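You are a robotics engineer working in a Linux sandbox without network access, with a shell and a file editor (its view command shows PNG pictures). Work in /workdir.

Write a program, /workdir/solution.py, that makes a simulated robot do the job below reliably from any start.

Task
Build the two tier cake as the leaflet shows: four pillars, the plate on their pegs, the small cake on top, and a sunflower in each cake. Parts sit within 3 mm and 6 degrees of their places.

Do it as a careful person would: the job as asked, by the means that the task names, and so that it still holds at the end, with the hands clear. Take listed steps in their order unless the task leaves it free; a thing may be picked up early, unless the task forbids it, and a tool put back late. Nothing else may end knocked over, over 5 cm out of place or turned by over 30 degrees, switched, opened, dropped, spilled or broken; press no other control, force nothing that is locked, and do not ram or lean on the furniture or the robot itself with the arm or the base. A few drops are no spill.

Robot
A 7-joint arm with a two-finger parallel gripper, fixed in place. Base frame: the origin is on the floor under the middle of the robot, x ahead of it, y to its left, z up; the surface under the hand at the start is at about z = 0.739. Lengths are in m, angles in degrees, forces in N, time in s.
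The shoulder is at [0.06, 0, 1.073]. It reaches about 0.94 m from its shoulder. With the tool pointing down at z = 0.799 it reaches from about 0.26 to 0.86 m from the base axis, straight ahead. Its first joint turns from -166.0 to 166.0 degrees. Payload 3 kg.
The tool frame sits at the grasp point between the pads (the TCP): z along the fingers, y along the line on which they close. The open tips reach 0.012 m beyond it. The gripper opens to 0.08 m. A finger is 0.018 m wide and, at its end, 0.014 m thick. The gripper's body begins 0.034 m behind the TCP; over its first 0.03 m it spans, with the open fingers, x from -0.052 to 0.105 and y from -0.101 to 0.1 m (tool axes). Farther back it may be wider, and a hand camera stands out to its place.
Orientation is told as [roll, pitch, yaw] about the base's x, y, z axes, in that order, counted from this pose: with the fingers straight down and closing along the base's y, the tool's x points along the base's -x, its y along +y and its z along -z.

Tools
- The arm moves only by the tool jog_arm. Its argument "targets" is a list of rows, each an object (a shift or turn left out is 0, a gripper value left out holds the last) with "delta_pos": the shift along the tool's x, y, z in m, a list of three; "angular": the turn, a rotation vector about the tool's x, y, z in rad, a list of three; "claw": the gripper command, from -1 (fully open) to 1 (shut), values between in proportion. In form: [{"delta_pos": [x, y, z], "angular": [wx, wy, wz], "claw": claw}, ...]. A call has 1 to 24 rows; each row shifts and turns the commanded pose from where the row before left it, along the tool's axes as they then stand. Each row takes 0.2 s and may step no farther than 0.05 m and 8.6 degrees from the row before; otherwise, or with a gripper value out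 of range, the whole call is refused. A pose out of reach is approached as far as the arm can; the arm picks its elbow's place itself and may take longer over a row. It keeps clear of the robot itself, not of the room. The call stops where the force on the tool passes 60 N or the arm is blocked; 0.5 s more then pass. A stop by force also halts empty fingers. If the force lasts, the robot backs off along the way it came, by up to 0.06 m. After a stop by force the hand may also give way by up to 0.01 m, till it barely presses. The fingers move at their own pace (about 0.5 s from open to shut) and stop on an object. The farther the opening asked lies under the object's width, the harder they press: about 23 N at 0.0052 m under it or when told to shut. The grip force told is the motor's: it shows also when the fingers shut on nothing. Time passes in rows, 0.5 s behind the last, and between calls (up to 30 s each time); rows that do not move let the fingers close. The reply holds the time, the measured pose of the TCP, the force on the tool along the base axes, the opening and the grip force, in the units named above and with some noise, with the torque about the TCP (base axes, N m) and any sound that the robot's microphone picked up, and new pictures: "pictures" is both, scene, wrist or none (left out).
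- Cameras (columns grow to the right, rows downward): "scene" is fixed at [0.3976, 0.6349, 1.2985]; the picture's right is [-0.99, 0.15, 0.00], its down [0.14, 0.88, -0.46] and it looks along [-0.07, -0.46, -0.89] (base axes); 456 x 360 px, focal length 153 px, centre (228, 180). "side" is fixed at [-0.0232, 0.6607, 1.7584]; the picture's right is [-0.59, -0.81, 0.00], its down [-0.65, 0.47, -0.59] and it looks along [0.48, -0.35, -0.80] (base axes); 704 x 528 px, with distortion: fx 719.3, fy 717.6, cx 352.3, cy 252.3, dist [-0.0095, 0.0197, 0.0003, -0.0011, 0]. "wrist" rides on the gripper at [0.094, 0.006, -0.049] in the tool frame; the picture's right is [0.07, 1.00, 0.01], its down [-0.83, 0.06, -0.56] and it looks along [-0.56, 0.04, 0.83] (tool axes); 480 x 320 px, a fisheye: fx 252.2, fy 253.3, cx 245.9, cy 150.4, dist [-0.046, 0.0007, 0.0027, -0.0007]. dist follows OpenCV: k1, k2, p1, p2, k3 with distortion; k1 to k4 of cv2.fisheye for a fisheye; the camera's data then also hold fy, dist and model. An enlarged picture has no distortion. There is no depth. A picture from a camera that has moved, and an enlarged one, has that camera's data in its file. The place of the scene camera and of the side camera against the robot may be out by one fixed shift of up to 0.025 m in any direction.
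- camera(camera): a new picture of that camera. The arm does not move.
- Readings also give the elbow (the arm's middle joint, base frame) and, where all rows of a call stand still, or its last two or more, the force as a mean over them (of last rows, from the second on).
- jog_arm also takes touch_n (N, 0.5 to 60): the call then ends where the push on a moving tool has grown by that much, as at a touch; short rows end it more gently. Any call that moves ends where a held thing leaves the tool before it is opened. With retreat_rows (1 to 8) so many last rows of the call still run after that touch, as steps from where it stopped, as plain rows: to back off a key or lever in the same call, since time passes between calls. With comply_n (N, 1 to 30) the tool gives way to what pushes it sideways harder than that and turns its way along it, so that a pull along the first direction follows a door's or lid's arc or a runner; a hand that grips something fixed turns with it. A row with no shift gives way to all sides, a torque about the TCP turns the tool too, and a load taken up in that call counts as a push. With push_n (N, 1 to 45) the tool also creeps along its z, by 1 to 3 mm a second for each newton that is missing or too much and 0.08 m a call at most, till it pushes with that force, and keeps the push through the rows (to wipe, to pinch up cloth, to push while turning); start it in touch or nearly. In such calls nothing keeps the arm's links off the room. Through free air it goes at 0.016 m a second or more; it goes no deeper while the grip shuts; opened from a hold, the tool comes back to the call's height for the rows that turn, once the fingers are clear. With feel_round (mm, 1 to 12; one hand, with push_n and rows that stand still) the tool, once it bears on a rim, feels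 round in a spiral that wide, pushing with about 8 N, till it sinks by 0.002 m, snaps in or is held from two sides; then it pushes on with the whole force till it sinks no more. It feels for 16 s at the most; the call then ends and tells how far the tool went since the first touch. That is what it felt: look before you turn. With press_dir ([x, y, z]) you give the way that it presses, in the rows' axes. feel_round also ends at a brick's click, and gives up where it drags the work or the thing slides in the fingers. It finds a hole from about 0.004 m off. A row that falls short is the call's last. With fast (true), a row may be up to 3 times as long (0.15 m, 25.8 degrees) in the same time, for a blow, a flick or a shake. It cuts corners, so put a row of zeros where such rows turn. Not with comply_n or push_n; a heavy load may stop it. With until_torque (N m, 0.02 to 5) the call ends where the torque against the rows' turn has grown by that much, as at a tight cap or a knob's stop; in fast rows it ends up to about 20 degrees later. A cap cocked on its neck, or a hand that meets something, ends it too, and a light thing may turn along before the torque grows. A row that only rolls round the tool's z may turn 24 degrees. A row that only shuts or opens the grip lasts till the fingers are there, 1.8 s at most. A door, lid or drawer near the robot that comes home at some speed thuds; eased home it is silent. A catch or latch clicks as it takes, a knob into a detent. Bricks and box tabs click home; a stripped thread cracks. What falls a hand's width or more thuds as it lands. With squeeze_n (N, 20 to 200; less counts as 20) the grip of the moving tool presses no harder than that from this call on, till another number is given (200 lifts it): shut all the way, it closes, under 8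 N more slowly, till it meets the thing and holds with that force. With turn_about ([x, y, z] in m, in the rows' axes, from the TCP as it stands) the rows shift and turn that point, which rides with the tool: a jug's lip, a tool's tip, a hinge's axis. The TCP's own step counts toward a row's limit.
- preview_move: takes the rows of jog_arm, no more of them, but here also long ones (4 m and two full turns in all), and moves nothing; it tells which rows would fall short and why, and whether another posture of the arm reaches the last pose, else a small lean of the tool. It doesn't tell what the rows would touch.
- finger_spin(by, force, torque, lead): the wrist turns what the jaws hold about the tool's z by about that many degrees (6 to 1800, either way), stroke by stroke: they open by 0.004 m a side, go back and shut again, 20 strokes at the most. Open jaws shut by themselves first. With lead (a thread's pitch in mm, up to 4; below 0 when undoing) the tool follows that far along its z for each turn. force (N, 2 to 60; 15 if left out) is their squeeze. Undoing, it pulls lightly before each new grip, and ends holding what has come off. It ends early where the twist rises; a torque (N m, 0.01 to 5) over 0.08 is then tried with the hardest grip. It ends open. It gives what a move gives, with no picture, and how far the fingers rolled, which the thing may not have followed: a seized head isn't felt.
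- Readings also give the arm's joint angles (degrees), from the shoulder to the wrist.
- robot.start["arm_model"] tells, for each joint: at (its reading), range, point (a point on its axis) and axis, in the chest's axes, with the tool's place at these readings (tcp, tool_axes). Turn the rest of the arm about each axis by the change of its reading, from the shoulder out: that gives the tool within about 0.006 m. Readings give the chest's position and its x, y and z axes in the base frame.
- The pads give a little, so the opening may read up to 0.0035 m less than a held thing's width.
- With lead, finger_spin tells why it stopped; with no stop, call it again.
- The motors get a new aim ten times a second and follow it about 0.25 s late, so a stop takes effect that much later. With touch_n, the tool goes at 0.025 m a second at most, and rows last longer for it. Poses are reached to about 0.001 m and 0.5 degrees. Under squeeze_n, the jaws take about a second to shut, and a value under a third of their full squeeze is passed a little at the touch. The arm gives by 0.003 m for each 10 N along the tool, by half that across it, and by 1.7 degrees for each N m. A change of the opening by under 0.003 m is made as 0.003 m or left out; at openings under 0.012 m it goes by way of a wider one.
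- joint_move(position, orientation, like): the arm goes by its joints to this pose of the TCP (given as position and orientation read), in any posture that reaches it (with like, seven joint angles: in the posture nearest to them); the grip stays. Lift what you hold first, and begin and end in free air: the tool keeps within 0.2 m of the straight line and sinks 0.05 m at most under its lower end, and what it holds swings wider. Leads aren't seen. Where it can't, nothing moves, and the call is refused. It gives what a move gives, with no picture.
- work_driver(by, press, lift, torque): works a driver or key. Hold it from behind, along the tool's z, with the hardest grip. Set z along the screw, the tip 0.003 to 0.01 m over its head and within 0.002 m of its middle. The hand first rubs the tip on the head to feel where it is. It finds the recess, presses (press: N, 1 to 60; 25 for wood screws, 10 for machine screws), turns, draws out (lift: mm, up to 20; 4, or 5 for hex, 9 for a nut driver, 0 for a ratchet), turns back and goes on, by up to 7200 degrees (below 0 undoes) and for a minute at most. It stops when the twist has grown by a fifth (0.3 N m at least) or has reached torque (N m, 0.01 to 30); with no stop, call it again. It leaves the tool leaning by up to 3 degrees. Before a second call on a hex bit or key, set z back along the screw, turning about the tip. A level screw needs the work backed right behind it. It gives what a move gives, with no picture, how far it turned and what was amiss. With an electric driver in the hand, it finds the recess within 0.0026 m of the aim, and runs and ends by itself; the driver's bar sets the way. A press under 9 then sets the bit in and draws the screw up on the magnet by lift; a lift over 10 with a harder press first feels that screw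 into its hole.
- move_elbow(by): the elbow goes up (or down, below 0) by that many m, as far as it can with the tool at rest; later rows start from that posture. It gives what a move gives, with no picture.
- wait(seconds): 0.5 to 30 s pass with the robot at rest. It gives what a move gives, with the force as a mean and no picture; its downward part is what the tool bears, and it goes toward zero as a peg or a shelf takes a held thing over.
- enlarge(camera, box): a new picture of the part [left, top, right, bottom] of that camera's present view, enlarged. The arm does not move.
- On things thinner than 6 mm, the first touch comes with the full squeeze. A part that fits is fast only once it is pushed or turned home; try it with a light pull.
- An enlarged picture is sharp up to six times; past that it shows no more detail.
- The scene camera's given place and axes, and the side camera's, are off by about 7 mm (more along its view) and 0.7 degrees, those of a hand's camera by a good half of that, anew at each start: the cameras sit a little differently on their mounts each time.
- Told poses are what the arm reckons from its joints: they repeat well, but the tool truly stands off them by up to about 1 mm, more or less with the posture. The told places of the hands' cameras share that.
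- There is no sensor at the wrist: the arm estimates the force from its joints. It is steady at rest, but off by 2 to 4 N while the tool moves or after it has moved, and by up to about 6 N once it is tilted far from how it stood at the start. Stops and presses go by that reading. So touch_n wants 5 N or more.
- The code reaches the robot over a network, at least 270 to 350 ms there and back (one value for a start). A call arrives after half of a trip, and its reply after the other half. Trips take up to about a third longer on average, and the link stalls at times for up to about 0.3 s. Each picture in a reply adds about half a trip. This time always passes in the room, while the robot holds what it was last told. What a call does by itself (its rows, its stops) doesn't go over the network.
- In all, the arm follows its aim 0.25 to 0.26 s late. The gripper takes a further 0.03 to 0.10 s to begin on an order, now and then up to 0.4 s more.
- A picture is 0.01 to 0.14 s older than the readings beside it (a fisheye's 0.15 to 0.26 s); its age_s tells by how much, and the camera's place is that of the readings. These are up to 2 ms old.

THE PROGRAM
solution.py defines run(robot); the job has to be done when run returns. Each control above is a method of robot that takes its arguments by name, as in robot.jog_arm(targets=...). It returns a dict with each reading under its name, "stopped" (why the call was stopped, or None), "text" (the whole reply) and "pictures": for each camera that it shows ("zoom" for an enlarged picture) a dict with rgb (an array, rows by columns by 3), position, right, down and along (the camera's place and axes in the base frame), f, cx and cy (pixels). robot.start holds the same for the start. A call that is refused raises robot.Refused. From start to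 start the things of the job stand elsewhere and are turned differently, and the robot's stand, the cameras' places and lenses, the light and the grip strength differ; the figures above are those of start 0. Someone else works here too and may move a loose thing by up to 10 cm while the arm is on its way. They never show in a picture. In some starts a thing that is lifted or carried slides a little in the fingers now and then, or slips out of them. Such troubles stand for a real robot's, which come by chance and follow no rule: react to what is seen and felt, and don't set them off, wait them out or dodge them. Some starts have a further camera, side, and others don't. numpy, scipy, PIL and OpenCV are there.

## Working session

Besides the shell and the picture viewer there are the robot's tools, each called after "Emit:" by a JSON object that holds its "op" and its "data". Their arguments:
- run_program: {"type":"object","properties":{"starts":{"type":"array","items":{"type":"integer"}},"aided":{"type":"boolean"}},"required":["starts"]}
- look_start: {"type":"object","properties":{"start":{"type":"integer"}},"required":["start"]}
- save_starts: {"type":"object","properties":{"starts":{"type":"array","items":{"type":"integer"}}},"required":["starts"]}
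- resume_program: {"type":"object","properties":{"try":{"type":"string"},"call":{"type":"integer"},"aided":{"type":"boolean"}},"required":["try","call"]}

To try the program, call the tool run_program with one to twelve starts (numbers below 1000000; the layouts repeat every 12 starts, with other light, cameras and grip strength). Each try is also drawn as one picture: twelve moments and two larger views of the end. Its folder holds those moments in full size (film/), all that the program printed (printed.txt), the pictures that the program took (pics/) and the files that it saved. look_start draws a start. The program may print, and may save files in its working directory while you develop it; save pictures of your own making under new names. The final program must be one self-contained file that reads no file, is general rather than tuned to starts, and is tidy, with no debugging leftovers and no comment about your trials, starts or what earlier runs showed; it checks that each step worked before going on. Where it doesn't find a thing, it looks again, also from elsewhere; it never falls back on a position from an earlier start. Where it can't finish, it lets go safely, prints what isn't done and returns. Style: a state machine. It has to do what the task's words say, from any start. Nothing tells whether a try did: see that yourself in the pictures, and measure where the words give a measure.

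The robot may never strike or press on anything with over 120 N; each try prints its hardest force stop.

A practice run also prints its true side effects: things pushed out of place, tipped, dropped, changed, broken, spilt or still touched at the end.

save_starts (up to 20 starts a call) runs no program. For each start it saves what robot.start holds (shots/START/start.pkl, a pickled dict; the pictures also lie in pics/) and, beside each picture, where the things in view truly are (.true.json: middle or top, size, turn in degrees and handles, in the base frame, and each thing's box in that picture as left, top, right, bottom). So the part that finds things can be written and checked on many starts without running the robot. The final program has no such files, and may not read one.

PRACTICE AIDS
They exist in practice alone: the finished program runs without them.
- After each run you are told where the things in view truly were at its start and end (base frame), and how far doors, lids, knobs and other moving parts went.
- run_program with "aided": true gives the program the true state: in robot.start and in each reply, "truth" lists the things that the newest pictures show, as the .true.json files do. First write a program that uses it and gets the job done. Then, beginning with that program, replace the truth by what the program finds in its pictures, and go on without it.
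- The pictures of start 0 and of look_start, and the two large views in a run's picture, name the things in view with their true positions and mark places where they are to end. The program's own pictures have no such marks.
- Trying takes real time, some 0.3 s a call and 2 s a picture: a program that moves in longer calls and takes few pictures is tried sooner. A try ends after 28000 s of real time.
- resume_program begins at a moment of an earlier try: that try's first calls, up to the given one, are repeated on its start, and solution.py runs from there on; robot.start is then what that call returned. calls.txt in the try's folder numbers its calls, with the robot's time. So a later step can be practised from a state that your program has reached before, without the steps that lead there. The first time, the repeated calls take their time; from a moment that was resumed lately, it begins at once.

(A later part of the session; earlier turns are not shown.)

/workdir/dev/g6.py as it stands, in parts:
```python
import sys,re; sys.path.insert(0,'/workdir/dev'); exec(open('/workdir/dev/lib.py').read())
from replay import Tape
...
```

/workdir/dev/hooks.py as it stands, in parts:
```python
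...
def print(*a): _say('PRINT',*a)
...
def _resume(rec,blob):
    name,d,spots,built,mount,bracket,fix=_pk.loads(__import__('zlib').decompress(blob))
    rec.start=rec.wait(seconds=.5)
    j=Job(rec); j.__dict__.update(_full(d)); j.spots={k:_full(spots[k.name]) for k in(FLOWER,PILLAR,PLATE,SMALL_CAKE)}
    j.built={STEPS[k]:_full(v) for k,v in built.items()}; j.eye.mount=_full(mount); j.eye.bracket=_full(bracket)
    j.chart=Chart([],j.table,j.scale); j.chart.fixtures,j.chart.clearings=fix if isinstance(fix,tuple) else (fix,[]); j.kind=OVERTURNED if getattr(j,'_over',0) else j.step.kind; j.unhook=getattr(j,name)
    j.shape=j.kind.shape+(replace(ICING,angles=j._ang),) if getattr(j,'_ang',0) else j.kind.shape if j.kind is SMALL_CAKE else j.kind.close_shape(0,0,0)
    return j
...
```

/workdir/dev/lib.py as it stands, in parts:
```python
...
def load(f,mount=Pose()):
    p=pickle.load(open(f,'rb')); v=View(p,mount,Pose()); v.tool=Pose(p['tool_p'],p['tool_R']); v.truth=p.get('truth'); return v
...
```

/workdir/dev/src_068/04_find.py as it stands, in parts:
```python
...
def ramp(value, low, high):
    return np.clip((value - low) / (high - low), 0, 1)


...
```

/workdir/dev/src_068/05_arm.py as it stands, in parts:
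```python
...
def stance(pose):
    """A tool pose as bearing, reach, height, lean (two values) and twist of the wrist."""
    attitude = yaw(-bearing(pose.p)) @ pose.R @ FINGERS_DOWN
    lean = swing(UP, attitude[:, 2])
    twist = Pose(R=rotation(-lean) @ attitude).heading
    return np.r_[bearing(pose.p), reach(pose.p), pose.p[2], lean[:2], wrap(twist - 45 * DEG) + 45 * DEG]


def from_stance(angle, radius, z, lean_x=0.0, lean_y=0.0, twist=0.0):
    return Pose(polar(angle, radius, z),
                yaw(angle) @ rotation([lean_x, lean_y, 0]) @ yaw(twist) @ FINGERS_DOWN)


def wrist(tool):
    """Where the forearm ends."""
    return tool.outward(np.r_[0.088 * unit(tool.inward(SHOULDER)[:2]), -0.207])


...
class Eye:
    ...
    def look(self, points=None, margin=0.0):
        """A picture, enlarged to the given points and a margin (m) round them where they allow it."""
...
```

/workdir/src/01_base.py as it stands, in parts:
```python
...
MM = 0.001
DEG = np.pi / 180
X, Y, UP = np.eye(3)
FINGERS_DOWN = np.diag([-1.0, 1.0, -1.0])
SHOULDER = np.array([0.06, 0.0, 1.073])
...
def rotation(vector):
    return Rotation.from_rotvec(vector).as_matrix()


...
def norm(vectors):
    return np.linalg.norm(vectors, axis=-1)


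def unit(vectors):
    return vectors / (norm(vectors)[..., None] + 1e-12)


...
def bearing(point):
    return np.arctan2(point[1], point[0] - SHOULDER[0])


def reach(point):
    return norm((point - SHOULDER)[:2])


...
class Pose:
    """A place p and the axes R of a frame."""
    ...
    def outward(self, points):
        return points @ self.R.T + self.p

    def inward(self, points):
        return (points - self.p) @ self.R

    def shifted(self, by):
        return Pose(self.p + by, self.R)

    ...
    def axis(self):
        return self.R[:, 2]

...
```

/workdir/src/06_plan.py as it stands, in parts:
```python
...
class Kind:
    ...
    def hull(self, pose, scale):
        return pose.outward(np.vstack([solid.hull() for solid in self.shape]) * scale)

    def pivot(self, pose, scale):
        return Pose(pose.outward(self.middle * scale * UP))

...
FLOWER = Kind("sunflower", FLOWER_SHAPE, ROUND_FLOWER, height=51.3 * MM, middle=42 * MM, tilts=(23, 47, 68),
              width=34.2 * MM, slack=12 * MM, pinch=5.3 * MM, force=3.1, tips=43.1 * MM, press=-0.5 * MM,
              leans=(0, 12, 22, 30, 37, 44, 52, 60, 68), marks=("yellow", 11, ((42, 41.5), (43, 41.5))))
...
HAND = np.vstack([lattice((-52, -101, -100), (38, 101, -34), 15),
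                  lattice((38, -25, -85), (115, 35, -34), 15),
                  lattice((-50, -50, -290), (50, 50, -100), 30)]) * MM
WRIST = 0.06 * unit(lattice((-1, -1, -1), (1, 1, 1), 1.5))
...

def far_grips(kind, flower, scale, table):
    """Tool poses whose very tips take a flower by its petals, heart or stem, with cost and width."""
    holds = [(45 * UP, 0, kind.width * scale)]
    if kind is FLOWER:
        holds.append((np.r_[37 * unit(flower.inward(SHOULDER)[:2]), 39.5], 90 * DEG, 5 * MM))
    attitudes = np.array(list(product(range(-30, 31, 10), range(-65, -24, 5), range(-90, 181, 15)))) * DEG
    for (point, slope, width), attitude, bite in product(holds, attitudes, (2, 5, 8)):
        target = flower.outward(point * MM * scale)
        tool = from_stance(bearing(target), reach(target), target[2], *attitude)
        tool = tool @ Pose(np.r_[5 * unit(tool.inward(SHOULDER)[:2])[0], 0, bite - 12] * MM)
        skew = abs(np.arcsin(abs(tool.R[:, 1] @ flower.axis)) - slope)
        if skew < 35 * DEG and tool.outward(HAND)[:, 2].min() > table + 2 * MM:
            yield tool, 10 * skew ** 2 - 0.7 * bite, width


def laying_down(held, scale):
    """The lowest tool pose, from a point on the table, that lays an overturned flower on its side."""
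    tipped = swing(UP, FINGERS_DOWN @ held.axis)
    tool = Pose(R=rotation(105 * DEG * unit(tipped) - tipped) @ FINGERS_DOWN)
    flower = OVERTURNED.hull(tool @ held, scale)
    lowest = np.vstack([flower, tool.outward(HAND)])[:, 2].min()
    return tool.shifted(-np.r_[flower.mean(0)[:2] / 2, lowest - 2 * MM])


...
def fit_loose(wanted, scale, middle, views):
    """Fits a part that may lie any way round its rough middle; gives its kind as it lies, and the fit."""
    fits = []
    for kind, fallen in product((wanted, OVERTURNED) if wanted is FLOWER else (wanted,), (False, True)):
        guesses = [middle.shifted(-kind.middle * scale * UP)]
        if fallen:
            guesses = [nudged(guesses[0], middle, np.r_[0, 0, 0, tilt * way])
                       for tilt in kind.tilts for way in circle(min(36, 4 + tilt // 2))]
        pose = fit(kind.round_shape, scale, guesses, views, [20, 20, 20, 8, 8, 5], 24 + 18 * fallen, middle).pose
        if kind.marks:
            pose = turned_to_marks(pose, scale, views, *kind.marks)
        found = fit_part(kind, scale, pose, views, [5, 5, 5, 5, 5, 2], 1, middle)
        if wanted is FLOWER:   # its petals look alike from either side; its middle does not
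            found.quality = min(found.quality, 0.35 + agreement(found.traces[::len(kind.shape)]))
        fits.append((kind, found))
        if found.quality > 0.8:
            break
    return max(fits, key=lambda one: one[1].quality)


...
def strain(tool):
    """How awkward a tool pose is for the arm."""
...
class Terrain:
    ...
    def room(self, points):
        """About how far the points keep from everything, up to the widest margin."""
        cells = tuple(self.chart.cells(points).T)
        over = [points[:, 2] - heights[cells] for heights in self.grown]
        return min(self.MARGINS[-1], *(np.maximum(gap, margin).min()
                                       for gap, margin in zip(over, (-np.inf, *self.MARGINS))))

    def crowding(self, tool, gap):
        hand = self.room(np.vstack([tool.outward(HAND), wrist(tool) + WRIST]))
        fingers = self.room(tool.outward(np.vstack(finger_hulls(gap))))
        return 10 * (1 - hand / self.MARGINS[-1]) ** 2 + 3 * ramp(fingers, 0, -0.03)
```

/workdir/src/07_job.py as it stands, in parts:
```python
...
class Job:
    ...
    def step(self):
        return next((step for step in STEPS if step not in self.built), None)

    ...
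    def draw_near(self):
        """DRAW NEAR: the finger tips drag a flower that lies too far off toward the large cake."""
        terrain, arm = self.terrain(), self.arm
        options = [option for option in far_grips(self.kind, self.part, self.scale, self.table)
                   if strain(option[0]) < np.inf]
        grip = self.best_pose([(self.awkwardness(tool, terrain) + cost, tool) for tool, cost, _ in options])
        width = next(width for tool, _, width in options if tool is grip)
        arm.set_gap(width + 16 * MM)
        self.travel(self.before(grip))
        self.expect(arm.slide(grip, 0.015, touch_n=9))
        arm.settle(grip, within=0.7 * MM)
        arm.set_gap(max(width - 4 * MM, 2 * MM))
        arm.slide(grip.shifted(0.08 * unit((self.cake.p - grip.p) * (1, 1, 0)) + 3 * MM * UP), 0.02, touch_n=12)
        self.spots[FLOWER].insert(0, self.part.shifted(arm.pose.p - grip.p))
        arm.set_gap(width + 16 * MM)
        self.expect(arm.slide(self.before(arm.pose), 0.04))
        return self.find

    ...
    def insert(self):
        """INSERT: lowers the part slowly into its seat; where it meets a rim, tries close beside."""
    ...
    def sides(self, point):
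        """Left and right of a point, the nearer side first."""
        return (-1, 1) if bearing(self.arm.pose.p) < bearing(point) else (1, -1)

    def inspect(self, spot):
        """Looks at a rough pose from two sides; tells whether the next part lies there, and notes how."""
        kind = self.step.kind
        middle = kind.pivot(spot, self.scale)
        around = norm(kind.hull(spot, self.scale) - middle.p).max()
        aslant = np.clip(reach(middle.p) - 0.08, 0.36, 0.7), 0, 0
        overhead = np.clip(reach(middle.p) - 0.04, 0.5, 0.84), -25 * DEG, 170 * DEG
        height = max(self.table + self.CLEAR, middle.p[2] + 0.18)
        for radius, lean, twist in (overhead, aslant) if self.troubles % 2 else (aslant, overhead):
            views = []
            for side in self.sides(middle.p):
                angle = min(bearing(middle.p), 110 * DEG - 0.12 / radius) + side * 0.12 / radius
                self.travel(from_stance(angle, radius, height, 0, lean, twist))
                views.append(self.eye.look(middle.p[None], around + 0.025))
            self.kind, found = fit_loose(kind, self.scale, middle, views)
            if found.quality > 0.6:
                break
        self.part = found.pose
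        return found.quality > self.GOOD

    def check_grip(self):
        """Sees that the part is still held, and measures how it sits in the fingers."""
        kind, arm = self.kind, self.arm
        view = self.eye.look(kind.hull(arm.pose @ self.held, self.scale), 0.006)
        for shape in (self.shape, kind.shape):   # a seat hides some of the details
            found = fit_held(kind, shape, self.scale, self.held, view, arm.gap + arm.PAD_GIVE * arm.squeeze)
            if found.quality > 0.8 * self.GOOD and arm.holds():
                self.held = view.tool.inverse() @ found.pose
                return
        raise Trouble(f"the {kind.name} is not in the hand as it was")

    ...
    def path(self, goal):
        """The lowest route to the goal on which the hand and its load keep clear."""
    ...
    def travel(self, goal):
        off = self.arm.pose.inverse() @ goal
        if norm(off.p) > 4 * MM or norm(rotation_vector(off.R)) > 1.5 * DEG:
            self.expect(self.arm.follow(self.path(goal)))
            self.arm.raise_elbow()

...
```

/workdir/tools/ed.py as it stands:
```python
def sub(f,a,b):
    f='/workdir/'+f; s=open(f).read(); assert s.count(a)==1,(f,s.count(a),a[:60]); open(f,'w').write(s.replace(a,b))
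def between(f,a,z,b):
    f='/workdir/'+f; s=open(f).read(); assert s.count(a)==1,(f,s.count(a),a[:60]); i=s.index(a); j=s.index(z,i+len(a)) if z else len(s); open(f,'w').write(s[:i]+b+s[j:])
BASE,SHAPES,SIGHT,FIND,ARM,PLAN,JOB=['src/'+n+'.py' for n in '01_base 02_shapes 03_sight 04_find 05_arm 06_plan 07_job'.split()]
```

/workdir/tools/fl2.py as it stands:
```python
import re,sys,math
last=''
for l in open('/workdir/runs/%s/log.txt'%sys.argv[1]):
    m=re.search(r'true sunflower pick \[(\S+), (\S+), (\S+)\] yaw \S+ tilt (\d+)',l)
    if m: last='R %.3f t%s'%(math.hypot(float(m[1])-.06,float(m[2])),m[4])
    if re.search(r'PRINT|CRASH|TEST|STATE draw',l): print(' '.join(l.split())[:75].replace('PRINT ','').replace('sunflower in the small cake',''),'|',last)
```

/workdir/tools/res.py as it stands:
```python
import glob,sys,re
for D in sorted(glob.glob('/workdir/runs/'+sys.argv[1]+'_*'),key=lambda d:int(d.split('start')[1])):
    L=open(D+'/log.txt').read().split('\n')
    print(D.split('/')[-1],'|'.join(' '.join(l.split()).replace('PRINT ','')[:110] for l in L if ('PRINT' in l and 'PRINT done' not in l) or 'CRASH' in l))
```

```bash
cd /workdir && python - <<'E'
import sys; sys.path.insert(0,'tools')
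from ed import *
between(JOB,'''    def inspect(self, spot):''','''    def check_grip(self):
''','''    def inspect(self, spot):
        """Tells whether the next part lies at a rough pose, and notes how; in doubt it looks another way."""
        kind, fits = self.step.kind, []
        middle = kind.pivot(spot, self.scale)
        around = norm(kind.hull(spot, self.scale) - middle.p).max()
        height = max(self.table + self.CLEAR, middle.p[2] + 0.18)
        aslant = np.clip(reach(middle.p) - 0.08, 0.36, 0.7), 0, 0
        overhead = np.clip(reach(middle.p) - 0.04, 0.5, 0.84), -25 * DEG, 170 * DEG
        for radius, lean, twist in (overhead, aslant) if self.troubles % 2 else (aslant, overhead):
            views = []
            for side in self.sides(middle.p):
                angle = min(bearing(middle.p), 110 * DEG - 0.12 / radius) + side * 0.12 / radius
                self.travel(from_stance(angle, radius, height, 0, lean, twist))
                views.append(self.eye.look(middle.p[None], around + 0.025))
            fits.append(fit_loose(kind, self.scale, middle, views))
            self.kind, found = max(fits, key=lambda one: one[1].quality)
            if found.quality > (0.8 if kind is FLOWER else 0.6):
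                break
            if found.quality > 0.33:
                middle = self.kind.pivot(found.pose, self.scale)
        self.part = found.pose
        return found.quality > self.GOOD

''')
sub(PLAN,'''        guesses = [middle.shifted(-kind.middle * scale * UP)]
        if fallen:
''','''        guesses, within = [middle.shifted(-kind.middle * scale * UP)], 42 if fallen else 24
        if fallen:
''')
sub(PLAN,"24 + 18 * fallen","within")
E
./mr 057_start112 498
```

```text
(no output)
```

Emit:
{"op": "resume_program", "data": {"try": "057_start112", "call": 498, "aided": true}}

```text
start 112: the program ran to its end; ended at 1219 s after 204 calls; force stops 0; side effects: tc upper broken; picture: runs/073_start112/film.png
truly, at the start (base frame, m): large lemon ring cake middle [0.343, 0.462, 0.779], turned -9.0 degrees; white cake pillar middle [0.063, 0.554, 0.786], turned -100.0 degrees; white cake pillar middle [0.102, 0.587, 0.786], turned -93.0 degrees; white cake pillar middle [0.142, 0.62, 0.786], turned -42.0 degrees; white cake pillar middle [0.181, 0.653, 0.786], turned 56.0 degrees; sunflower pick middle [-0.078, 0.668, 0.757], turned 119.0 degrees; white separator plate middle [0.629, 0.292, 0.75], turned -54.0 degrees; red velvet top tier middle [0.505, 0.143, 0.788], turned -24.0 degrees; sunflower pick middle [0.096, 0.822, 0.757], turned 95.0 degrees; pillar block middle [0.122, 0.603, 0.751], turned -50.0 degrees
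truly, at the end (base frame, m): large lemon ring cake middle [0.343, 0.462, 0.779], turned -9.0 degrees; white cake pillar middle [0.393, 0.498, 0.842], turned -140.0 degrees; white cake pillar middle [0.306, 0.512, 0.842], turned -118.0 degrees; white cake pillar middle [0.379, 0.412, 0.842], turned -83.0 degrees; white cake pillar middle [0.293, 0.426, 0.842], turned 46.0 degrees; sunflower pick middle [0.343, 0.461, 0.818], turned 89.0 degrees; white separator plate middle [0.343, 0.462, 0.901], turned -9.0 degrees; red velvet top tier middle [0.346, 0.461, 0.917], turned 21.0 degrees; sunflower pick middle [0.343, 0.463, 0.937], turned -137.0 degrees
```

```bash
cd /workdir && python tools/fl2.py 073_start112;  tools/lg 073_start112 "STATE draw" "STATE find" | cut -c1-170 | head -24
```

```text
938.9 pick: the arm does not reach far enough for the overturned sunf | 
938.9 STATE draw_near  call 69 | 
1215.8 done:  | R 0.542 t0
1218.8 the cake is built | R 0.542 t0

 938.9 STATE draw_near sunflower in the small cake call 69
 944.6 #71 3 {'squeeze_n': 20} [-0.0738 0.6881 1.0444] [0.4 0.1 100.8] F [0.7 0.1 1.5] gap 0.0235 0.0 |0.0235 0.0
 951.5 #73 24 [0.0079 0.84 0.8709] [-11.0 38.0 -117.3] F [-0.4 0.0 0.7] gap 0.0235 0.0
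 953.5 #74 6 [0.0264 0.8648 0.8412] [12.9 44.9 -83.0] F [0.6 1.7 2.9] gap 0.0235 0.1
 959.3 #75 24 t9 [0.0367 0.8917 0.7823] [12.9 45.1 -83.2] F [0.0 0.9 0.4] gap 0.0235 0.0 ['the forearm leant on something up to 19 N']
 959.3 true flower block [0.097 0.722 0.763] yaw 130.0 tilt 100 [0.732 0.794]
 960.9 #76 4 [0.0374 0.8902 0.7718] [13.0 44.8 -83.1] F [0.1 1.8 2.0] gap 0.0235 0.1 ['the forearm leant on something up to 30 N']
 960.9 true flower block [0.108 0.725 0.763] yaw 132.0 tilt 102 [0.732 0.795]
 962.5 #77 4 [0.0375 0.8906 0.7754] [13.0 44.7 -83.1] F [1.9 2.0 0.2] gap 0.0235 0.0 ['the forearm leant on something up to 7 N']
 962.5 true flower block [0.112 0.721 0.76] yaw 132.0 tilt 90 [0.732 0.788]
 964.1 #78 4 [0.0362 0.8913 0.7767] [13.0 44.7 -83.1] F [2.1 2.0 2.1] gap 0.0235 0.0
 967.0 #79 3 {'squeeze_n': 20} [0.0366 0.8909 0.7775] [12.9 44.9 -83.1] F [1.9 1.2 3.5] gap 0.0062 19.8
 967.0 true sunflower pick [0.04 0.897 0.759] yaw -98.0 tilt 171 [0.727 0.791] |0.0062 19.5
 973.3 #81 21 t12 [0.0822 0.8245 0.7797] [12.3 44.6 -83.6] F [1.0 2.8 -0.3] gap 0.0065 20.5 ['the forearm leant on something up to 6 N']
 973.3 true sunflower pick [0.085 0.832 0.761] yaw -98.0 tilt 173 [0.729 0.793]
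 973.3 true flower block [0.121 0.721 0.76] yaw 135.0 tilt 90 [0.732 0.788]
 974.9 #82 3 {'squeeze_n': 20} [0.0821 0.8245 0.7796] [12.3 44.6 -83.6] F [1.1 2.9 -0.3] gap 0.0235 0.2
 974.9 true sunflower pick [0.088 0.832 0.757] yaw -99.0 tilt 180 [0.732 0.783] |0.0235 0.0
 978.9 #84 9 [0.0714 0.7985 0.8431] [12.3 44.6 -83.6] F [1.0 0.0 1.6] gap 0.0235 0.1
 978.9 STATE find sunflower in the small cake call 84
```

```bash
cd /workdir && python - <<'E'
exec(open('/workdir/dev/lib.py').read()); import re
def T(p,o): return Pose(p,Rotation.from_euler('xyz',o,degrees=True).as_matrix()@FINGERS_DOWN)
t=T([0.0367,0.8917,0.7823],[12.9,45.1,-83.2]); w=wrist(t); left=unit(np.cross(t.axis,SHOULDER-t.p)); print(w*1e3,left,stance(t)[3:]/DEG)
for f in sorted(glob.glob('runs/0[4-7]*/log.txt')):
    st=''
    for l in open(f):
        if 'STATE' in l: st=' '.join(l.split()[2:5])
        if 'leant on' in l:
            print(f[5:17],st,re.sub(r' F .*gap \S+ \S+','',' '.join(l.split()[4:]))[:130]); break
E
tools/lg 057_start112 "STATE pick small" "STATE carry" | grep squeeze | cut -c1-200; grep -c "red velvet" runs/073_start112/log.txt;  grep -h "red velvet" runs/073_start112/log.txt;  grep -h "red velvet" runs/057_start112/log.txt | tail -1
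```

```text
[ 36.05 683.6  867.66] [-0.94 -0.13 -0.33] [-10.16 -45.4  179.93]
044_start69/ set_down sunflower in {'touch_n': 7} [0.4144, 0.5665, 0.847] [0.3, -61.9, 60.0] stopped in row 7: the arm was blocked (forearm on something ['the forear
073_start112 draw_near sunflower in {'touch_n': 9} [0.0367, 0.8917, 0.7823] [12.9, 45.1, -83.2] ['the forearm leant on something, up to 19 N'] j84,16
 619.2 #372 3 {'squeeze_n': 20} [0.4436 -0.0019 1.044] [0.0 0.1 -0.2] F [0.1 2.3 -0.1] gap 0.0586 0.1 |0.0586 0.1
 636.0 #380 3 {'squeeze_n': 20} [0.4899 0.1757 0.7895] [-14.9 0.4 26.2] F [0.9 0.2 2.6] gap 0.0462 13.4
 640.0 #383 3 {'squeeze_n': 20} [0.49 0.176 0.7894] [-14.7 0.5 26.1] F [-1.0 1.5 2.8] gap 0.0413 14.0 |0.0408 10.0 |0.0381 44.3 |0.0402 0.2 |0.0405 0.4 |0.0405 3.1
0
 679.9     true red velvet top tier [0.346, 0.461, 0.917] yaw 21.0 tilt 0 [0.889, 0.946]
```

```bash
cd /workdir && python - <<'E'
exec(open('/workdir/dev/lib.py').read())
M=pickle.load(open('runs/057_start112/tape.pkl','rb'))[0][2]['arm_model']
J=M['joints'] if isinstance(M,dict) and 'joints' in M else M
def fk(q):
    P=Pose(); out=[]
    for j,a in zip(J,q):
        pt,ax=np.array(j['point']),np.array(j['axis']); out.append((P.outward(pt)+[0,0,1.073],P.R@ax))
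        P=P@Pose(pt,rotation(ax*(a-j['at'])*DEG))@Pose(-pt)
    return out
T=pickle.load(open('runs/073_start112/tape.pkl','rb'))
for i in (75,76,77,78,81):
    r=T[i][2]; o=fk(r['joint angles']); print(i,r['joint angles'],'elbow',o[3][0]*1e3,'wrist',o[5][0]*1e3,'ax6',o[5][1])
    print('   ',[(t['centre'],t['size'],t['yaw'],t['tilt']) for t in r.get('truth') or [] if t['name']=='flower block'])
print([(t['centre'],t['size'],t['yaw'],t['tilt']) for x in T[:75] for t in x[2].get('truth') or [] if t['name']=='flower block'][-1])
E
```

```text
Traceback (most recent call last):
  File "<stdin>", line 12, in <module>
  File "<stdin>", line 7, in fk
TypeError: string indices must be integers, not 'str'
```

```bash
cd /workdir && cat > dev/g7.py <<'E'
exec(open('/workdir/dev/lib.py').read())
M=pickle.load(open('/workdir/runs/057_start112/tape.pkl','rb'))[0][2]['arm_model']
while isinstance(M,dict): M=M.get('joints') or list(M.values())[0]
J=M
def fk(q):
    P=Pose(); out=[]
    for j,a in zip(J,q):
        pt,ax=np.array(j['point']),np.array(j['axis']); out.append((P.outward(pt)+[0,0,1.073],P.R@ax))
        P=P@Pose(pt,rotation(ax*(a-j['at'])*DEG))@Pose(-pt)
    return out
if __name__=='__main__':
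  print(J[5])
  T=pickle.load(open('runs/073_start112/tape.pkl','rb'))
  for i in (75,76,77,78,81):
    r=T[i][2]; o=fk(r['joint angles']); print(i,r['joint angles'],'elbow',o[3][0]*1e3,'wrist',o[5][0]*1e3,'ax6',o[5][1])
    print('   ',[(t['centre'],t['size'],t['yaw'],t['tilt']) for t in r.get('truth') or [] if t['name']=='flower block'])
  print([(t['centre'],t['size'],t['yaw'],t['tilt']) for x in T[:75] for t in x[2].get('truth') or [] if t['name']=='flower block'][-1])
E
python dev/g7.py
```

```text
63.64Traceback (most recent call last):
  File "/workdir/dev/g7.py", line 15, in <module>
    r=T[i][2]; o=fk(r['joint angles']); print(i,r['joint angles'],'elbow',o[3][0]*1e3,'wrist',o[5][0]*1e3,'ax6',o[5][1])
                 ~~^^^^^^^^^^^^^^^^^^^
  File "/workdir/dev/g7.py", line 8, in fk
    pt,ax=np.array(j['point']),np.array(j['axis']); out.append((P.outward(pt)+[0,0,1.073],P.R@ax))
                   ~^^^^^^^^^
TypeError: 'float' object is not subscriptable
```

```bash
cd /workdir && python - <<'E'
import pickle; M=pickle.load(open('/workdir/runs/057_start112/tape.pkl','rb'))[0][2]['arm_model']; print(str(M)[:330])
E
sed -i "s/^while isinstance.*/M=M if 'at' in M else list(M.values())[0]/; s/^J=M/J=[dict(at=a,point=p,axis=x) for a,p,x in zip(M['at'],M['point'],M['axis'])]/" dev/g7.py; python dev/g7.py
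```

```text
{'at': [59.2, -18.02, 44.36, 130.12, 13.94, 63.64, 95.87], 'range': [[-164.0, 164.0], [-99.0, 99.0], [-164.0, 164.0], [6.0, 174.0], [-164.0, 164.0], [-33.0, 179.0], [-209.0, 119.0]], 'point': [[0.06, 0.0, 0.0], [0.06, 0.0, 0.0], [0.0099, -0.084, 0.3005], [-0.0109, -0.0063, 0.3187], [-0.0692, 0.3694, 0.2201], [-0.0692, 0.3694, 0.
{'at': 63.64, 'point': [-0.0692, 0.3694, 0.2201], 'axis': [-0.9948, -0.1016, -0.0004]}
75 [84.5, 88.2, 16.3, 33.0, -56.9, 18.6, -144.9] elbow [  67.48  319.06 1003.87] wrist [ 63.99 692.16 881.16] ax6 [-0.76 -0.37 -0.54]
    [([0.097, 0.722, 0.763], [0.056, 0.187, 0.037], 130.0, 100)]
76 [84.9, 90.4, 16.6, 30.5, -56.2, 18.9, -146.3] elbow [ 64.59 316.26 991.83] wrist [ 62.46 689.86 870.6 ] ax6 [-0.77 -0.36 -0.52]
    [([0.108, 0.725, 0.763], [0.056, 0.187, 0.037], 132.0, 102)]
77 [84.6, 89.1, 16.4, 32.2, -56.6, 18.8, -145.5] elbow [ 66.68 317.96 998.92] wrist [ 63.74 690.81 875.43] ax6 [-0.77 -0.37 -0.53]
    [([0.112, 0.721, 0.76], [0.056, 0.187, 0.037], 132.0, 90)]
78 [84.7, 89.2, 16.6, 31.7, -56.4, 19.1, -145.9] elbow [ 65.84 317.87 998.45] wrist [ 62.8  691.56 877.55] ax6 [-0.77 -0.36 -0.53]
    [([0.112, 0.721, 0.76], [0.056, 0.187, 0.037], 132.0, 90)]
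81 [85.3, 67.1, -3.4, 66.9, -75.1, 1.4, -111.5] elbow [  91.36  321.59 1120.17] wrist [137.68 652.24 913.3 ] ax6 [-0.29 -0.64 -0.71]
    [([0.121, 0.721, 0.76], [0.056, 0.187, 0.037], 135.0, 90)]
([0.101, 0.717, 0.76], [0.056, 0.187, 0.037], 130.0, 90)
```

```bash
cd /workdir && python - <<'E'
import sys; sys.path.insert(0,'tools')
from ed import *
sub(PLAN,'''        hand = self.room(np.vstack([tool.outward(HAND), wrist(tool) + WRIST]))
''','''        bulge = wrist(tool) + 0.08 * unit(np.cross(tool.axis, SHOULDER - tool.p))   # on the forearm's left
        hand = self.room(np.vstack([tool.outward(HAND), wrist(tool) + WRIST, bulge + WRIST]))
''')
sub(PLAN,'''        return 10 * (1 - hand / self.MARGINS[-1]) ** 2 + 3 * ramp(fingers, 0, -0.03)
''','''        return (10 * (1 - hand / self.MARGINS[-1]) ** 2 + 3 * ramp(fingers, 0, -0.03)
                + 6 * ramp(bulge[2] - self.chart.table, 0.14, 0.1))
''')
E
./mr 057_start112 498
```

```text
(no output)
```

Emit:
{"op": "resume_program", "data": {"try": "057_start112", "call": 498, "aided": true}}

```text
start 112: the program ran to its end; ended at 1217 s after 205 calls; force stops 0; side effects: tc upper broken; picture: runs/074_start112/film.png
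truly, at the start (base frame, m): large lemon ring cake middle [0.343, 0.462, 0.779], turned -9.0 degrees; white cake pillar middle [0.063, 0.554, 0.786], turned -100.0 degrees; white cake pillar middle [0.102, 0.587, 0.786], turned -93.0 degrees; white cake pillar middle [0.142, 0.62, 0.786], turned -42.0 degrees; white cake pillar middle [0.181, 0.653, 0.786], turned 56.0 degrees; sunflower pick middle [-0.078, 0.668, 0.757], turned 119.0 degrees; white separator plate middle [0.629, 0.292, 0.75], turned -54.0 degrees; red velvet top tier middle [0.505, 0.143, 0.788], turned -24.0 degrees; sunflower pick middle [0.096, 0.822, 0.757], turned 95.0 degrees; pillar block middle [0.122, 0.603, 0.751], turned -50.0 degrees
truly, at the end (base frame, m): large lemon ring cake middle [0.343, 0.462, 0.779], turned -9.0 degrees; white cake pillar middle [0.379, 0.412, 0.842], turned -83.0 degrees; white cake pillar middle [0.293, 0.426, 0.842], turned 46.0 degrees; sunflower pick middle [0.343, 0.461, 0.818], turned 89.0 degrees; white separator plate middle [0.343, 0.462, 0.901], turned -9.0 degrees; red velvet top tier middle [0.346, 0.461, 0.917], turned 21.0 degrees; sunflower pick middle [0.343, 0.462, 0.937], turned 178.0 degrees
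```

```bash
cd /workdir && python tools/fl2.py 074_start112; grep -c "leant on" runs/074_start112/log.txt; tools/lg 074_start112 "STATE draw" "STATE find" | grep -E "t9|t12" | cut -c1-170; python - <<'P'
import pickle,zlib
s=pickle.load(open('/workdir/runs/069_start169/snap.pkl','rb'))[411]; s[1]['troubles']=1
open('/tmp/res.py','w').write(f'\n_START=lambda rec:_resume(rec,{zlib.compress(pickle.dumps(("sweep",)+s[1:]))!r})\n')
P
./mk /tmp/res.py
```

```text
938.2 pick: the arm does not reach far enough for the overturned sunf | 
938.2 STATE draw_near  call 69 | 
1213.7 done:  | R 0.542 t0
1216.7 the cake is built | R 0.542 t0
0
 959.9 #76 24 t9 [0.0376 0.8895 0.7775] [0.0 40.2 -88.6] F [-0.6 2.3 2.1] gap 0.0235 0.0
 970.3 #80 20 t12 [0.0827 0.8267 0.7806] [0.3 39.8 -88.4] F [0.1 2.6 2.0] gap 0.0062 20.0
```

Emit:
{"op": "resume_program", "data": {"try": "068_start169", "call": 426, "aided": true}}

```text
start 169: the program ran to its end; ended at 1175 s after 247 calls; force stops 0; side effects: none; picture: runs/075_start169/film.png
truly, at the start (base frame, m): large lemon ring cake middle [0.258, 0.486, 0.792], turned -120.0 degrees; white cake pillar middle [0.016, 0.559, 0.799], turned 161.0 degrees; white cake pillar middle [0.043, 0.603, 0.799], turned -120.0 degrees; white cake pillar middle [0.071, 0.647, 0.799], turned 130.0 degrees; white cake pillar middle [0.098, 0.691, 0.799], turned 61.0 degrees; sunflower pick middle [-0.081, 0.785, 0.771], turned 35.0 degrees; white separator plate middle [0.593, 0.377, 0.764], turned -36.0 degrees; red velvet top tier middle [0.416, 0.163, 0.801], turned 147.0 degrees; sunflower pick middle [0.218, 0.854, 0.771], turned 47.0 degrees; round riser middle [0.425, 0.184, 0.76], turned -22.0 degrees
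truly, at the end (base frame, m): large lemon ring cake middle [0.258, 0.486, 0.792], turned -120.0 degrees; white cake pillar middle [0.242, 0.546, 0.855], turned 147.0 degrees; white cake pillar middle [0.198, 0.471, 0.855], turned -134.0 degrees; white cake pillar middle [0.318, 0.503, 0.855], turned 100.0 degrees; white cake pillar middle [0.274, 0.426, 0.855], turned 31.0 degrees; sunflower pick middle [0.259, 0.487, 0.832], turned -120.0 degrees; white separator plate middle [0.258, 0.486, 0.915], turned -30.0 degrees; red velvet top tier middle [0.26, 0.486, 0.931], turned -169.0 degrees; sunflower pick middle [0.171, 0.916, 0.765], turned 49.0 degrees
```

```bash
cd /workdir && python tools/fl2.py 075_start169 | head; grep -c "leant on" runs/075_start169/log.txt; grep -m1 -E "inspect q 0.[7-9].* 40.25" runs/075_start169/log.txt | cut -c1-100; tools/lg 075_start169 "STATE draw" "STATE find" | cut -c1-170 | head -16
```

```text
843.4 pick: the arm does not reach far enough for the sunflower | 
843.4 STATE draw_near  call 64 | 
843.4 draw_near: the arm does not reach far enough for the sunflower | 
939.1 pick: the arm does not reach far enough for the sunflower | 
939.1 STATE draw_near  call 116 | 
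939.1 draw_near: the arm does not reach far enough for the sunflower | 
1058.3 pick: the arm does not reach far enough for the sunflower | 
1058.3 STATE draw_near  call 185 | 
1058.3 draw_near: the arm does not reach far enough for the sunflower | 
1160.7 pick: the arm does not reach far enough for the sunflower | 
0

 843.4 STATE draw_near sunflower in the small cake call 64
 843.4 PRINT draw_near: the arm does not reach far enough for the sunflower
 843.4 STATE recover sunflower in the small cake call 64
 846.5 #65 3 {'squeeze_n': 20} [0.049 0.84 1.0559] [-4.7 24.8 -100.4] F [-0.9 -0.9 2.0] gap 0.0459 0.0 |0.0459 0.1
 847.8 STATE sweep sunflower in the small cake call 66
 853.5 #67 24 [-0.0697 0.4058 1.1252] [-0.1 -0.3 110.2] F [0.9 -0.4 -2.0] gap 0.0459 0.0
 854.8 #68 2 [-0.07 0.3994 1.1258] [-0.1 -0.2 108.1] F [-1.7 0.4 -1.3] gap 0.0459 0.0 |0.0459 0.1
 859.0 #71 7 [0.0896 0.4187 1.126] [-0.2 0.1 85.8] F [-1.0 1.1 0.1] gap 0.0459 0.0 |0.0459 0.0
 863.1 #74 7 [0.2446 0.3773 1.1253] [-0.1 0.3 64.0] F [-1.7 -1.2 0.3] gap 0.0459 0.0 |0.0459 0.1
 867.5 #77 7 [0.3718 0.2809 1.125] [0.4 -0.1 42.0] F [-1.1 -1.1 -0.1] gap 0.0459 0.0 |0.0459 0.1
 871.6 #80 7 [0.4542 0.1432 1.1263] [0.0 -0.1 20.0] F [0.5 -1.8 -1.2] gap 0.0459 0.1
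 873.3 #81 join 0 [0.4539 0.1435 1.1266] [0.0 -0.1 20.1] F [-0.4 0.3 -0.8] gap 0.0459 0.0 |0.0459 0.0
 877.5 #84 7 [0.4795 -0.0154 1.1269] [-0.2 -0.1 -2.2] F [-0.1 0.2 0.6] gap 0.0459 0.0 |0.0459 0.0
 881.9 #87 8 [0.6797 -0.0218 1.1245] [0.3 0.2 -2.0] F [2.1 -1.4 -1.6] gap 0.0459 0.0 |0.0459 0.1
 886.5 #90 9 [0.6426 0.2127 1.1257] [-0.4 0.1 19.9] F [-0.9 -0.2 -0.1] gap 0.0459 0.0 |0.0459 0.0
```

```bash
cd /workdir && python - <<'E'
import sys; sys.path.insert(0,'tools')
from ed import *
between(PLAN,'''def far_grips(''','''def laying_down(''','''def far_grips(kind, flower, scale, table):
    """Tool poses whose very tips take a flower by its heart, stem or petals, each with a cost and a width."""
    near = np.r_[unit(flower.inward(SHOULDER)[:2]), 0]
    holds = [(0.15 * kind.width * near + 45 * MM * UP, 0, kind.width * scale)]
    if kind is FLOWER:
        holds.append(((37 * near + 39.5 * UP) * MM, 90 * DEG, 5 * MM))
    attitudes = np.array(list(product(range(-30, 31, 10), range(-60, -24, 5), range(-90, 181, 15)))) * DEG
    for (point, slope, width), attitude, bite in product(holds, attitudes, (2, 5, 8)):
        target = flower.outward(point * scale)
        tool = from_stance(bearing(target), reach(target), target[2], *attitude)
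        tool = tool @ Pose(np.r_[5 * unit(tool.inward(SHOULDER)[:2])[0], 0, bite - 12] * MM)
        skew = abs(np.arcsin(min(1, abs(tool.R[:, 1] @ flower.axis))) - slope)
        if skew < 35 * DEG and strain(tool) < np.inf and tool.outward(HAND)[:, 2].min() > table + 2 * MM:
            yield tool, 10 * skew ** 2 - 0.7 * bite, width


''')
sub(JOB,'''        options = [option for option in far_grips(self.kind, self.part, self.scale, self.table)
                   if strain(option[0]) < np.inf]
''','''        options = list(far_grips(self.kind, self.part, self.scale, self.table))
''')
E
python - <<'E'
exec(open('/workdir/dev/lib.py').read())
s=pickle.load(open('/workdir/runs/075_start169/snap.pkl','rb'))[64]; d=s[1]; P=Pose(*d['part'][1:]); print(P.p,P.axis,(np.arctan2(P.axis[1],P.axis[0])-bearing(P.p))/DEG)
o=list(far_grips(FLOWER,P,d['scale'],d['table'])); print(len(o),[(stance(t)[3:]/DEG,round(c,1),w) for t,c,w in o[:4]])
E
```

```text
[0.16 0.93 0.75] [ 0.55 -0.47  0.69] -124.3836950674441
0 []
```

```bash
cd /workdir && sed -i 's/if skew < 35 \* DEG and strain/if skew < 35 * DEG + slope \/ 4 and strain/' src/06_plan.py && python - <<'E'
exec(open('/workdir/dev/lib.py').read())
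s=pickle.load(open('/workdir/runs/075_start169/snap.pkl','rb'))[64]; d=s[1]; P=Pose(*d['part'][1:])
o=sorted(far_grips(FLOWER,P,d['scale'],d['table']),key=lambda o:o[1]+strain(o[0])); print(len(o),[(stance(t)[3:]/DEG,round(c,1),w) for t,c,w in o[:3]])
E
./mk /tmp/res.py
```

```text
68 [(array([-10.07, -44.98, 164.9 ]), np.float64(1.5), 0.005), (array([-10.07, -39.98, 164.9 ]), np.float64(1.2), 0.005), (array([-10.02, -35.  , 179.97]), np.float64(0.1), 0.005)]
```

Emit:
{"op": "resume_program", "data": {"try": "068_start169", "call": 426, "aided": true}}

```text
start 169: the program ran to its end; ended at 1230 s after 281 calls; force stops 0; side effects: none; picture: runs/076_start169/film.png
truly, at the start (base frame, m): large lemon ring cake middle [0.258, 0.486, 0.792], turned -120.0 degrees; white cake pillar middle [0.016, 0.559, 0.799], turned 161.0 degrees; white cake pillar middle [0.043, 0.603, 0.799], turned -120.0 degrees; white cake pillar middle [0.071, 0.647, 0.799], turned 130.0 degrees; white cake pillar middle [0.098, 0.691, 0.799], turned 61.0 degrees; sunflower pick middle [-0.081, 0.785, 0.771], turned 35.0 degrees; white separator plate middle [0.593, 0.377, 0.764], turned -36.0 degrees; red velvet top tier middle [0.416, 0.163, 0.801], turned 147.0 degrees; sunflower pick middle [0.218, 0.854, 0.771], turned 47.0 degrees; round riser middle [0.425, 0.184, 0.76], turned -22.0 degrees
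truly, at the end (base frame, m): large lemon ring cake middle [0.258, 0.486, 0.792], turned -120.0 degrees; white cake pillar middle [0.198, 0.471, 0.855], turned -134.0 degrees; white cake pillar middle [0.274, 0.426, 0.855], turned 31.0 degrees; sunflower pick middle [0.259, 0.487, 0.832], turned -120.0 degrees; white separator plate middle [0.258, 0.486, 0.915], turned -30.0 degrees; red velvet top tier middle [0.26, 0.486, 0.931], turned -169.0 degrees; sunflower pick middle [0.207, 0.922, 0.765], turned 7.0 degrees
```

```bash
cd /workdir && python tools/fl2.py 076_start169 | head; grep -c "leant on" runs/076_start169/log.txt; tools/lg 076_start169 "STATE draw" "STATE [fr]" | cut -c1-170 | head -16
```

```text
840.9 pick: the arm does not reach far enough for the sunflower | 
840.9 STATE draw_near  call 63 | 
922.2 pick: the arm does not reach far enough for the sunflower | R 0.934 t47
922.2 STATE draw_near  call 98 | R 0.934 t47
922.2 draw_near: the arm does not reach far enough for the sunflower | R 0.934 t47
1024.9 pick: the arm does not reach far enough for the sunflower | R 0.934 t47
1024.9 STATE draw_near  call 159 | R 0.934 t47
1024.9 draw_near: the arm does not reach far enough for the sunflower | R 0.934 t47
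1115.8 pick: the arm does not reach far enough for the sunflower | R 0.934 t47
1115.8 STATE draw_near  call 213 | R 0.934 t47
0

 840.9 STATE draw_near sunflower in the small cake call 63
 845.4 #65 3 {'squeeze_n': 20} [0.0498 0.8399 1.0565] [-4.5 24.4 -100.2] F [-0.1 -1.0 3.4] gap 0.0209 0.0 |0.0209 0.1
 849.7 #67 10 [0.138 0.8534 0.8411] [-0.4 40.3 -126.5] F [-2.9 -0.5 3.6] gap 0.0209 0.0
 855.4 #68 24 t9 [0.1522 0.872 0.7756] [-0.4 40.2 -126.5] F [-0.7 -0.5 4.6] gap 0.0209 0.1
 855.4 true sunflower pick [0.173 0.918 0.765] yaw 49.0 tilt 47 [0.718 0.811]
 858.2 #69 3 {'squeeze_n': 20} [0.1521 0.872 0.7757] [-0.4 40.3 -126.5] F [-0.4 -0.9 4.3] gap 0.002 0.0
 858.2 true sunflower pick [0.207 0.922 0.765] yaw 7.0 tilt 47 [0.718 0.811] |0.002 0.0
 864.6 #71 21 t12 [0.174 0.7954 0.7784] [0.0 40.4 -126.6] F [-3.7 0.3 4.4] gap 0.002 0.0
 866.3 #72 3 {'squeeze_n': 20} [0.1742 0.7954 0.7784] [0.0 40.3 -126.6] F [-3.8 0.1 4.2] gap 0.0211 0.1 |0.0211 0.1
 870.3 #74 9 [0.159 0.7762 0.8437] [0.0 40.3 -126.5] F [-0.8 -0.6 2.2] gap 0.0211 0.1
 870.3 STATE find sunflower in the small cake call 74
```

```bash
cd /workdir && cp src/06_plan.py /tmp/06_keep.py && python - <<'E'
import sys; sys.path.insert(0,'tools')
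from ed import *
sub(PLAN,'''        holds.append(((37 * near + 39.5 * UP) * MM, 90 * DEG, 5 * MM))
''','''        holds += [((radius * near + 39.5 * UP) * MM, 90 * DEG, 5 * MM) for radius in (27, 37)]
''')
sub(PLAN,"yield tool, 10 * skew ** 2 - 0.7 * bite, width","yield tool, 10 * skew ** 2 + 1500 * skew * norm(point[:2]) - 0.7 * bite, width + 20 * MM * skew")
exec(open('/workdir/dev/lib.py').read())
s=pickle.load(open('/workdir/runs/075_start169/snap.pkl','rb'))[64]; d=s[1]; P=Pose(*d['part'][1:])
o=sorted(far_grips(FLOWER,P,d['scale'],d['table']),key=lambda o:o[1]+strain(o[0])); print(len(o),[(stance(t)[3:]/DEG,round(c,1),w,P.inward(t.outward(.012*UP))*1e3) for t,c,w in o[:2]])
E
./mk /tmp/res.py
```

```text
108 [(array([-20.17, -39.92, 164.76]), np.float64(29.6), np.float64(0.01815421126094958), array([-18.59, -21.61,  36.53])), (array([-10.04, -39.99, 179.95]), np.float64(32.6), np.float64(0.020051801276989373), array([-16.25, -22.63,  34.85]))]
```

Emit:
{"op": "resume_program", "data": {"try": "068_start169", "call": 426, "aided": true}}

```text
start 169: the program ran to its end; ended at 1302 s after 307 calls; force stops 0; side effects: none; picture: runs/077_start169/film.png
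truly, at the start (base frame, m): large lemon ring cake middle [0.258, 0.486, 0.792], turned -120.0 degrees; white cake pillar middle [0.016, 0.559, 0.799], turned 161.0 degrees; white cake pillar middle [0.043, 0.603, 0.799], turned -120.0 degrees; white cake pillar middle [0.071, 0.647, 0.799], turned 130.0 degrees; white cake pillar middle [0.098, 0.691, 0.799], turned 61.0 degrees; sunflower pick middle [-0.081, 0.785, 0.771], turned 35.0 degrees; white separator plate middle [0.593, 0.377, 0.764], turned -36.0 degrees; red velvet top tier middle [0.416, 0.163, 0.801], turned 147.0 degrees; sunflower pick middle [0.218, 0.854, 0.771], turned 47.0 degrees; round riser middle [0.425, 0.184, 0.76], turned -22.0 degrees
truly, at the end (base frame, m): large lemon ring cake middle [0.258, 0.486, 0.792], turned -120.0 degrees; white cake pillar middle [0.199, 0.47, 0.855], turned -133.0 degrees; white cake pillar middle [0.275, 0.426, 0.855], turned 31.0 degrees; sunflower pick middle [0.259, 0.487, 0.832], turned -120.0 degrees; white separator plate middle [0.259, 0.486, 0.915], turned -30.0 degrees; red velvet top tier middle [0.26, 0.486, 0.931], turned -169.0 degrees; sunflower pick middle [0.235, 0.918, 0.765], turned -106.0 degrees
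```

```bash
cd /workdir && python tools/fl2.py 077_start169 | head -6; grep -c "leant on" runs/077_start169/log.txt; tools/lg 077_start169 "STATE draw" "STATE [fr]" | cut -c1-170 | head -16
```

```text
843.0 pick: the arm does not reach far enough for the sunflower | 
843.0 STATE draw_near  call 64 | 
858.9 draw_near: the arm was stopped: stopped in row 24: the force on | 
958.1 pick: the arm does not reach far enough for the sunflower | 
958.1 STATE draw_near  call 124 | 
970.6 draw_near: the arm was stopped: stopped in row 19: the force on | 
14

 843.0 STATE draw_near sunflower in the small cake call 64
 847.3 #66 3 {'squeeze_n': 20} [0.0504 0.8397 1.0552] [-4.4 24.5 -100.3] F [1.0 -2.2 2.1] gap 0.0338 0.1 |0.0338 0.1
 851.8 #68 11 [0.1272 0.8568 0.8397] [11.0 45.3 -121.7] F [-2.4 -2.4 3.1] gap 0.0338 0.2
 853.2 #69 join 0 [0.1275 0.8572 0.84] [11.3 45.5 -121.6] F [-3.6 -2.6 5.2] gap 0.0338 0.0
 858.9 #70 24 t9 [0.1487 0.8696 0.7818] [10.4 44.7 -122.3] F [-1.4 0.8 5.3] gap 0.0338 0.2 TOUCH r24
 858.9 PRINT draw_near: the arm was stopped: TOUCH r24
 858.9 STATE recover sunflower in the small cake call 70
```

```bash
cd /workdir && ls src && diff /tmp/06_keep.py src/06_plan.py; grep -n "skew" /tmp/06_keep.py
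```

```text
01_base.py
02_shapes.py
03_sight.py
04_find.py
05_arm.py
06_plan.py
07_job.py
113c113
<         holds.append(((37 * near + 39.5 * UP) * MM, 90 * DEG, 5 * MM))
---
>         holds += [((radius * near + 39.5 * UP) * MM, 90 * DEG, 5 * MM) for radius in (27, 37)]
121c121
<             yield tool, 10 * skew ** 2 - 0.7 * bite, width
---
>             yield tool, 10 * skew ** 2 + 1500 * skew * norm(point[:2]) - 0.7 * bite, width + 20 * MM * skew
119:        skew = abs(np.arcsin(min(1, abs(tool.R[:, 1] @ flower.axis))) - slope)
120:        if skew < 35 * DEG + slope / 4 and strain(tool) < np.inf and tool.outward(HAND)[:, 2].min() > table + 2 * MM:
121:            yield tool, 10 * skew ** 2 - 0.7 * bite, width
169:        squashes, slides, enough = [pads.R @ yaw(skew * DEG) @ squash for skew in (-15, 15)], (0, 4, 8), 0.8
```

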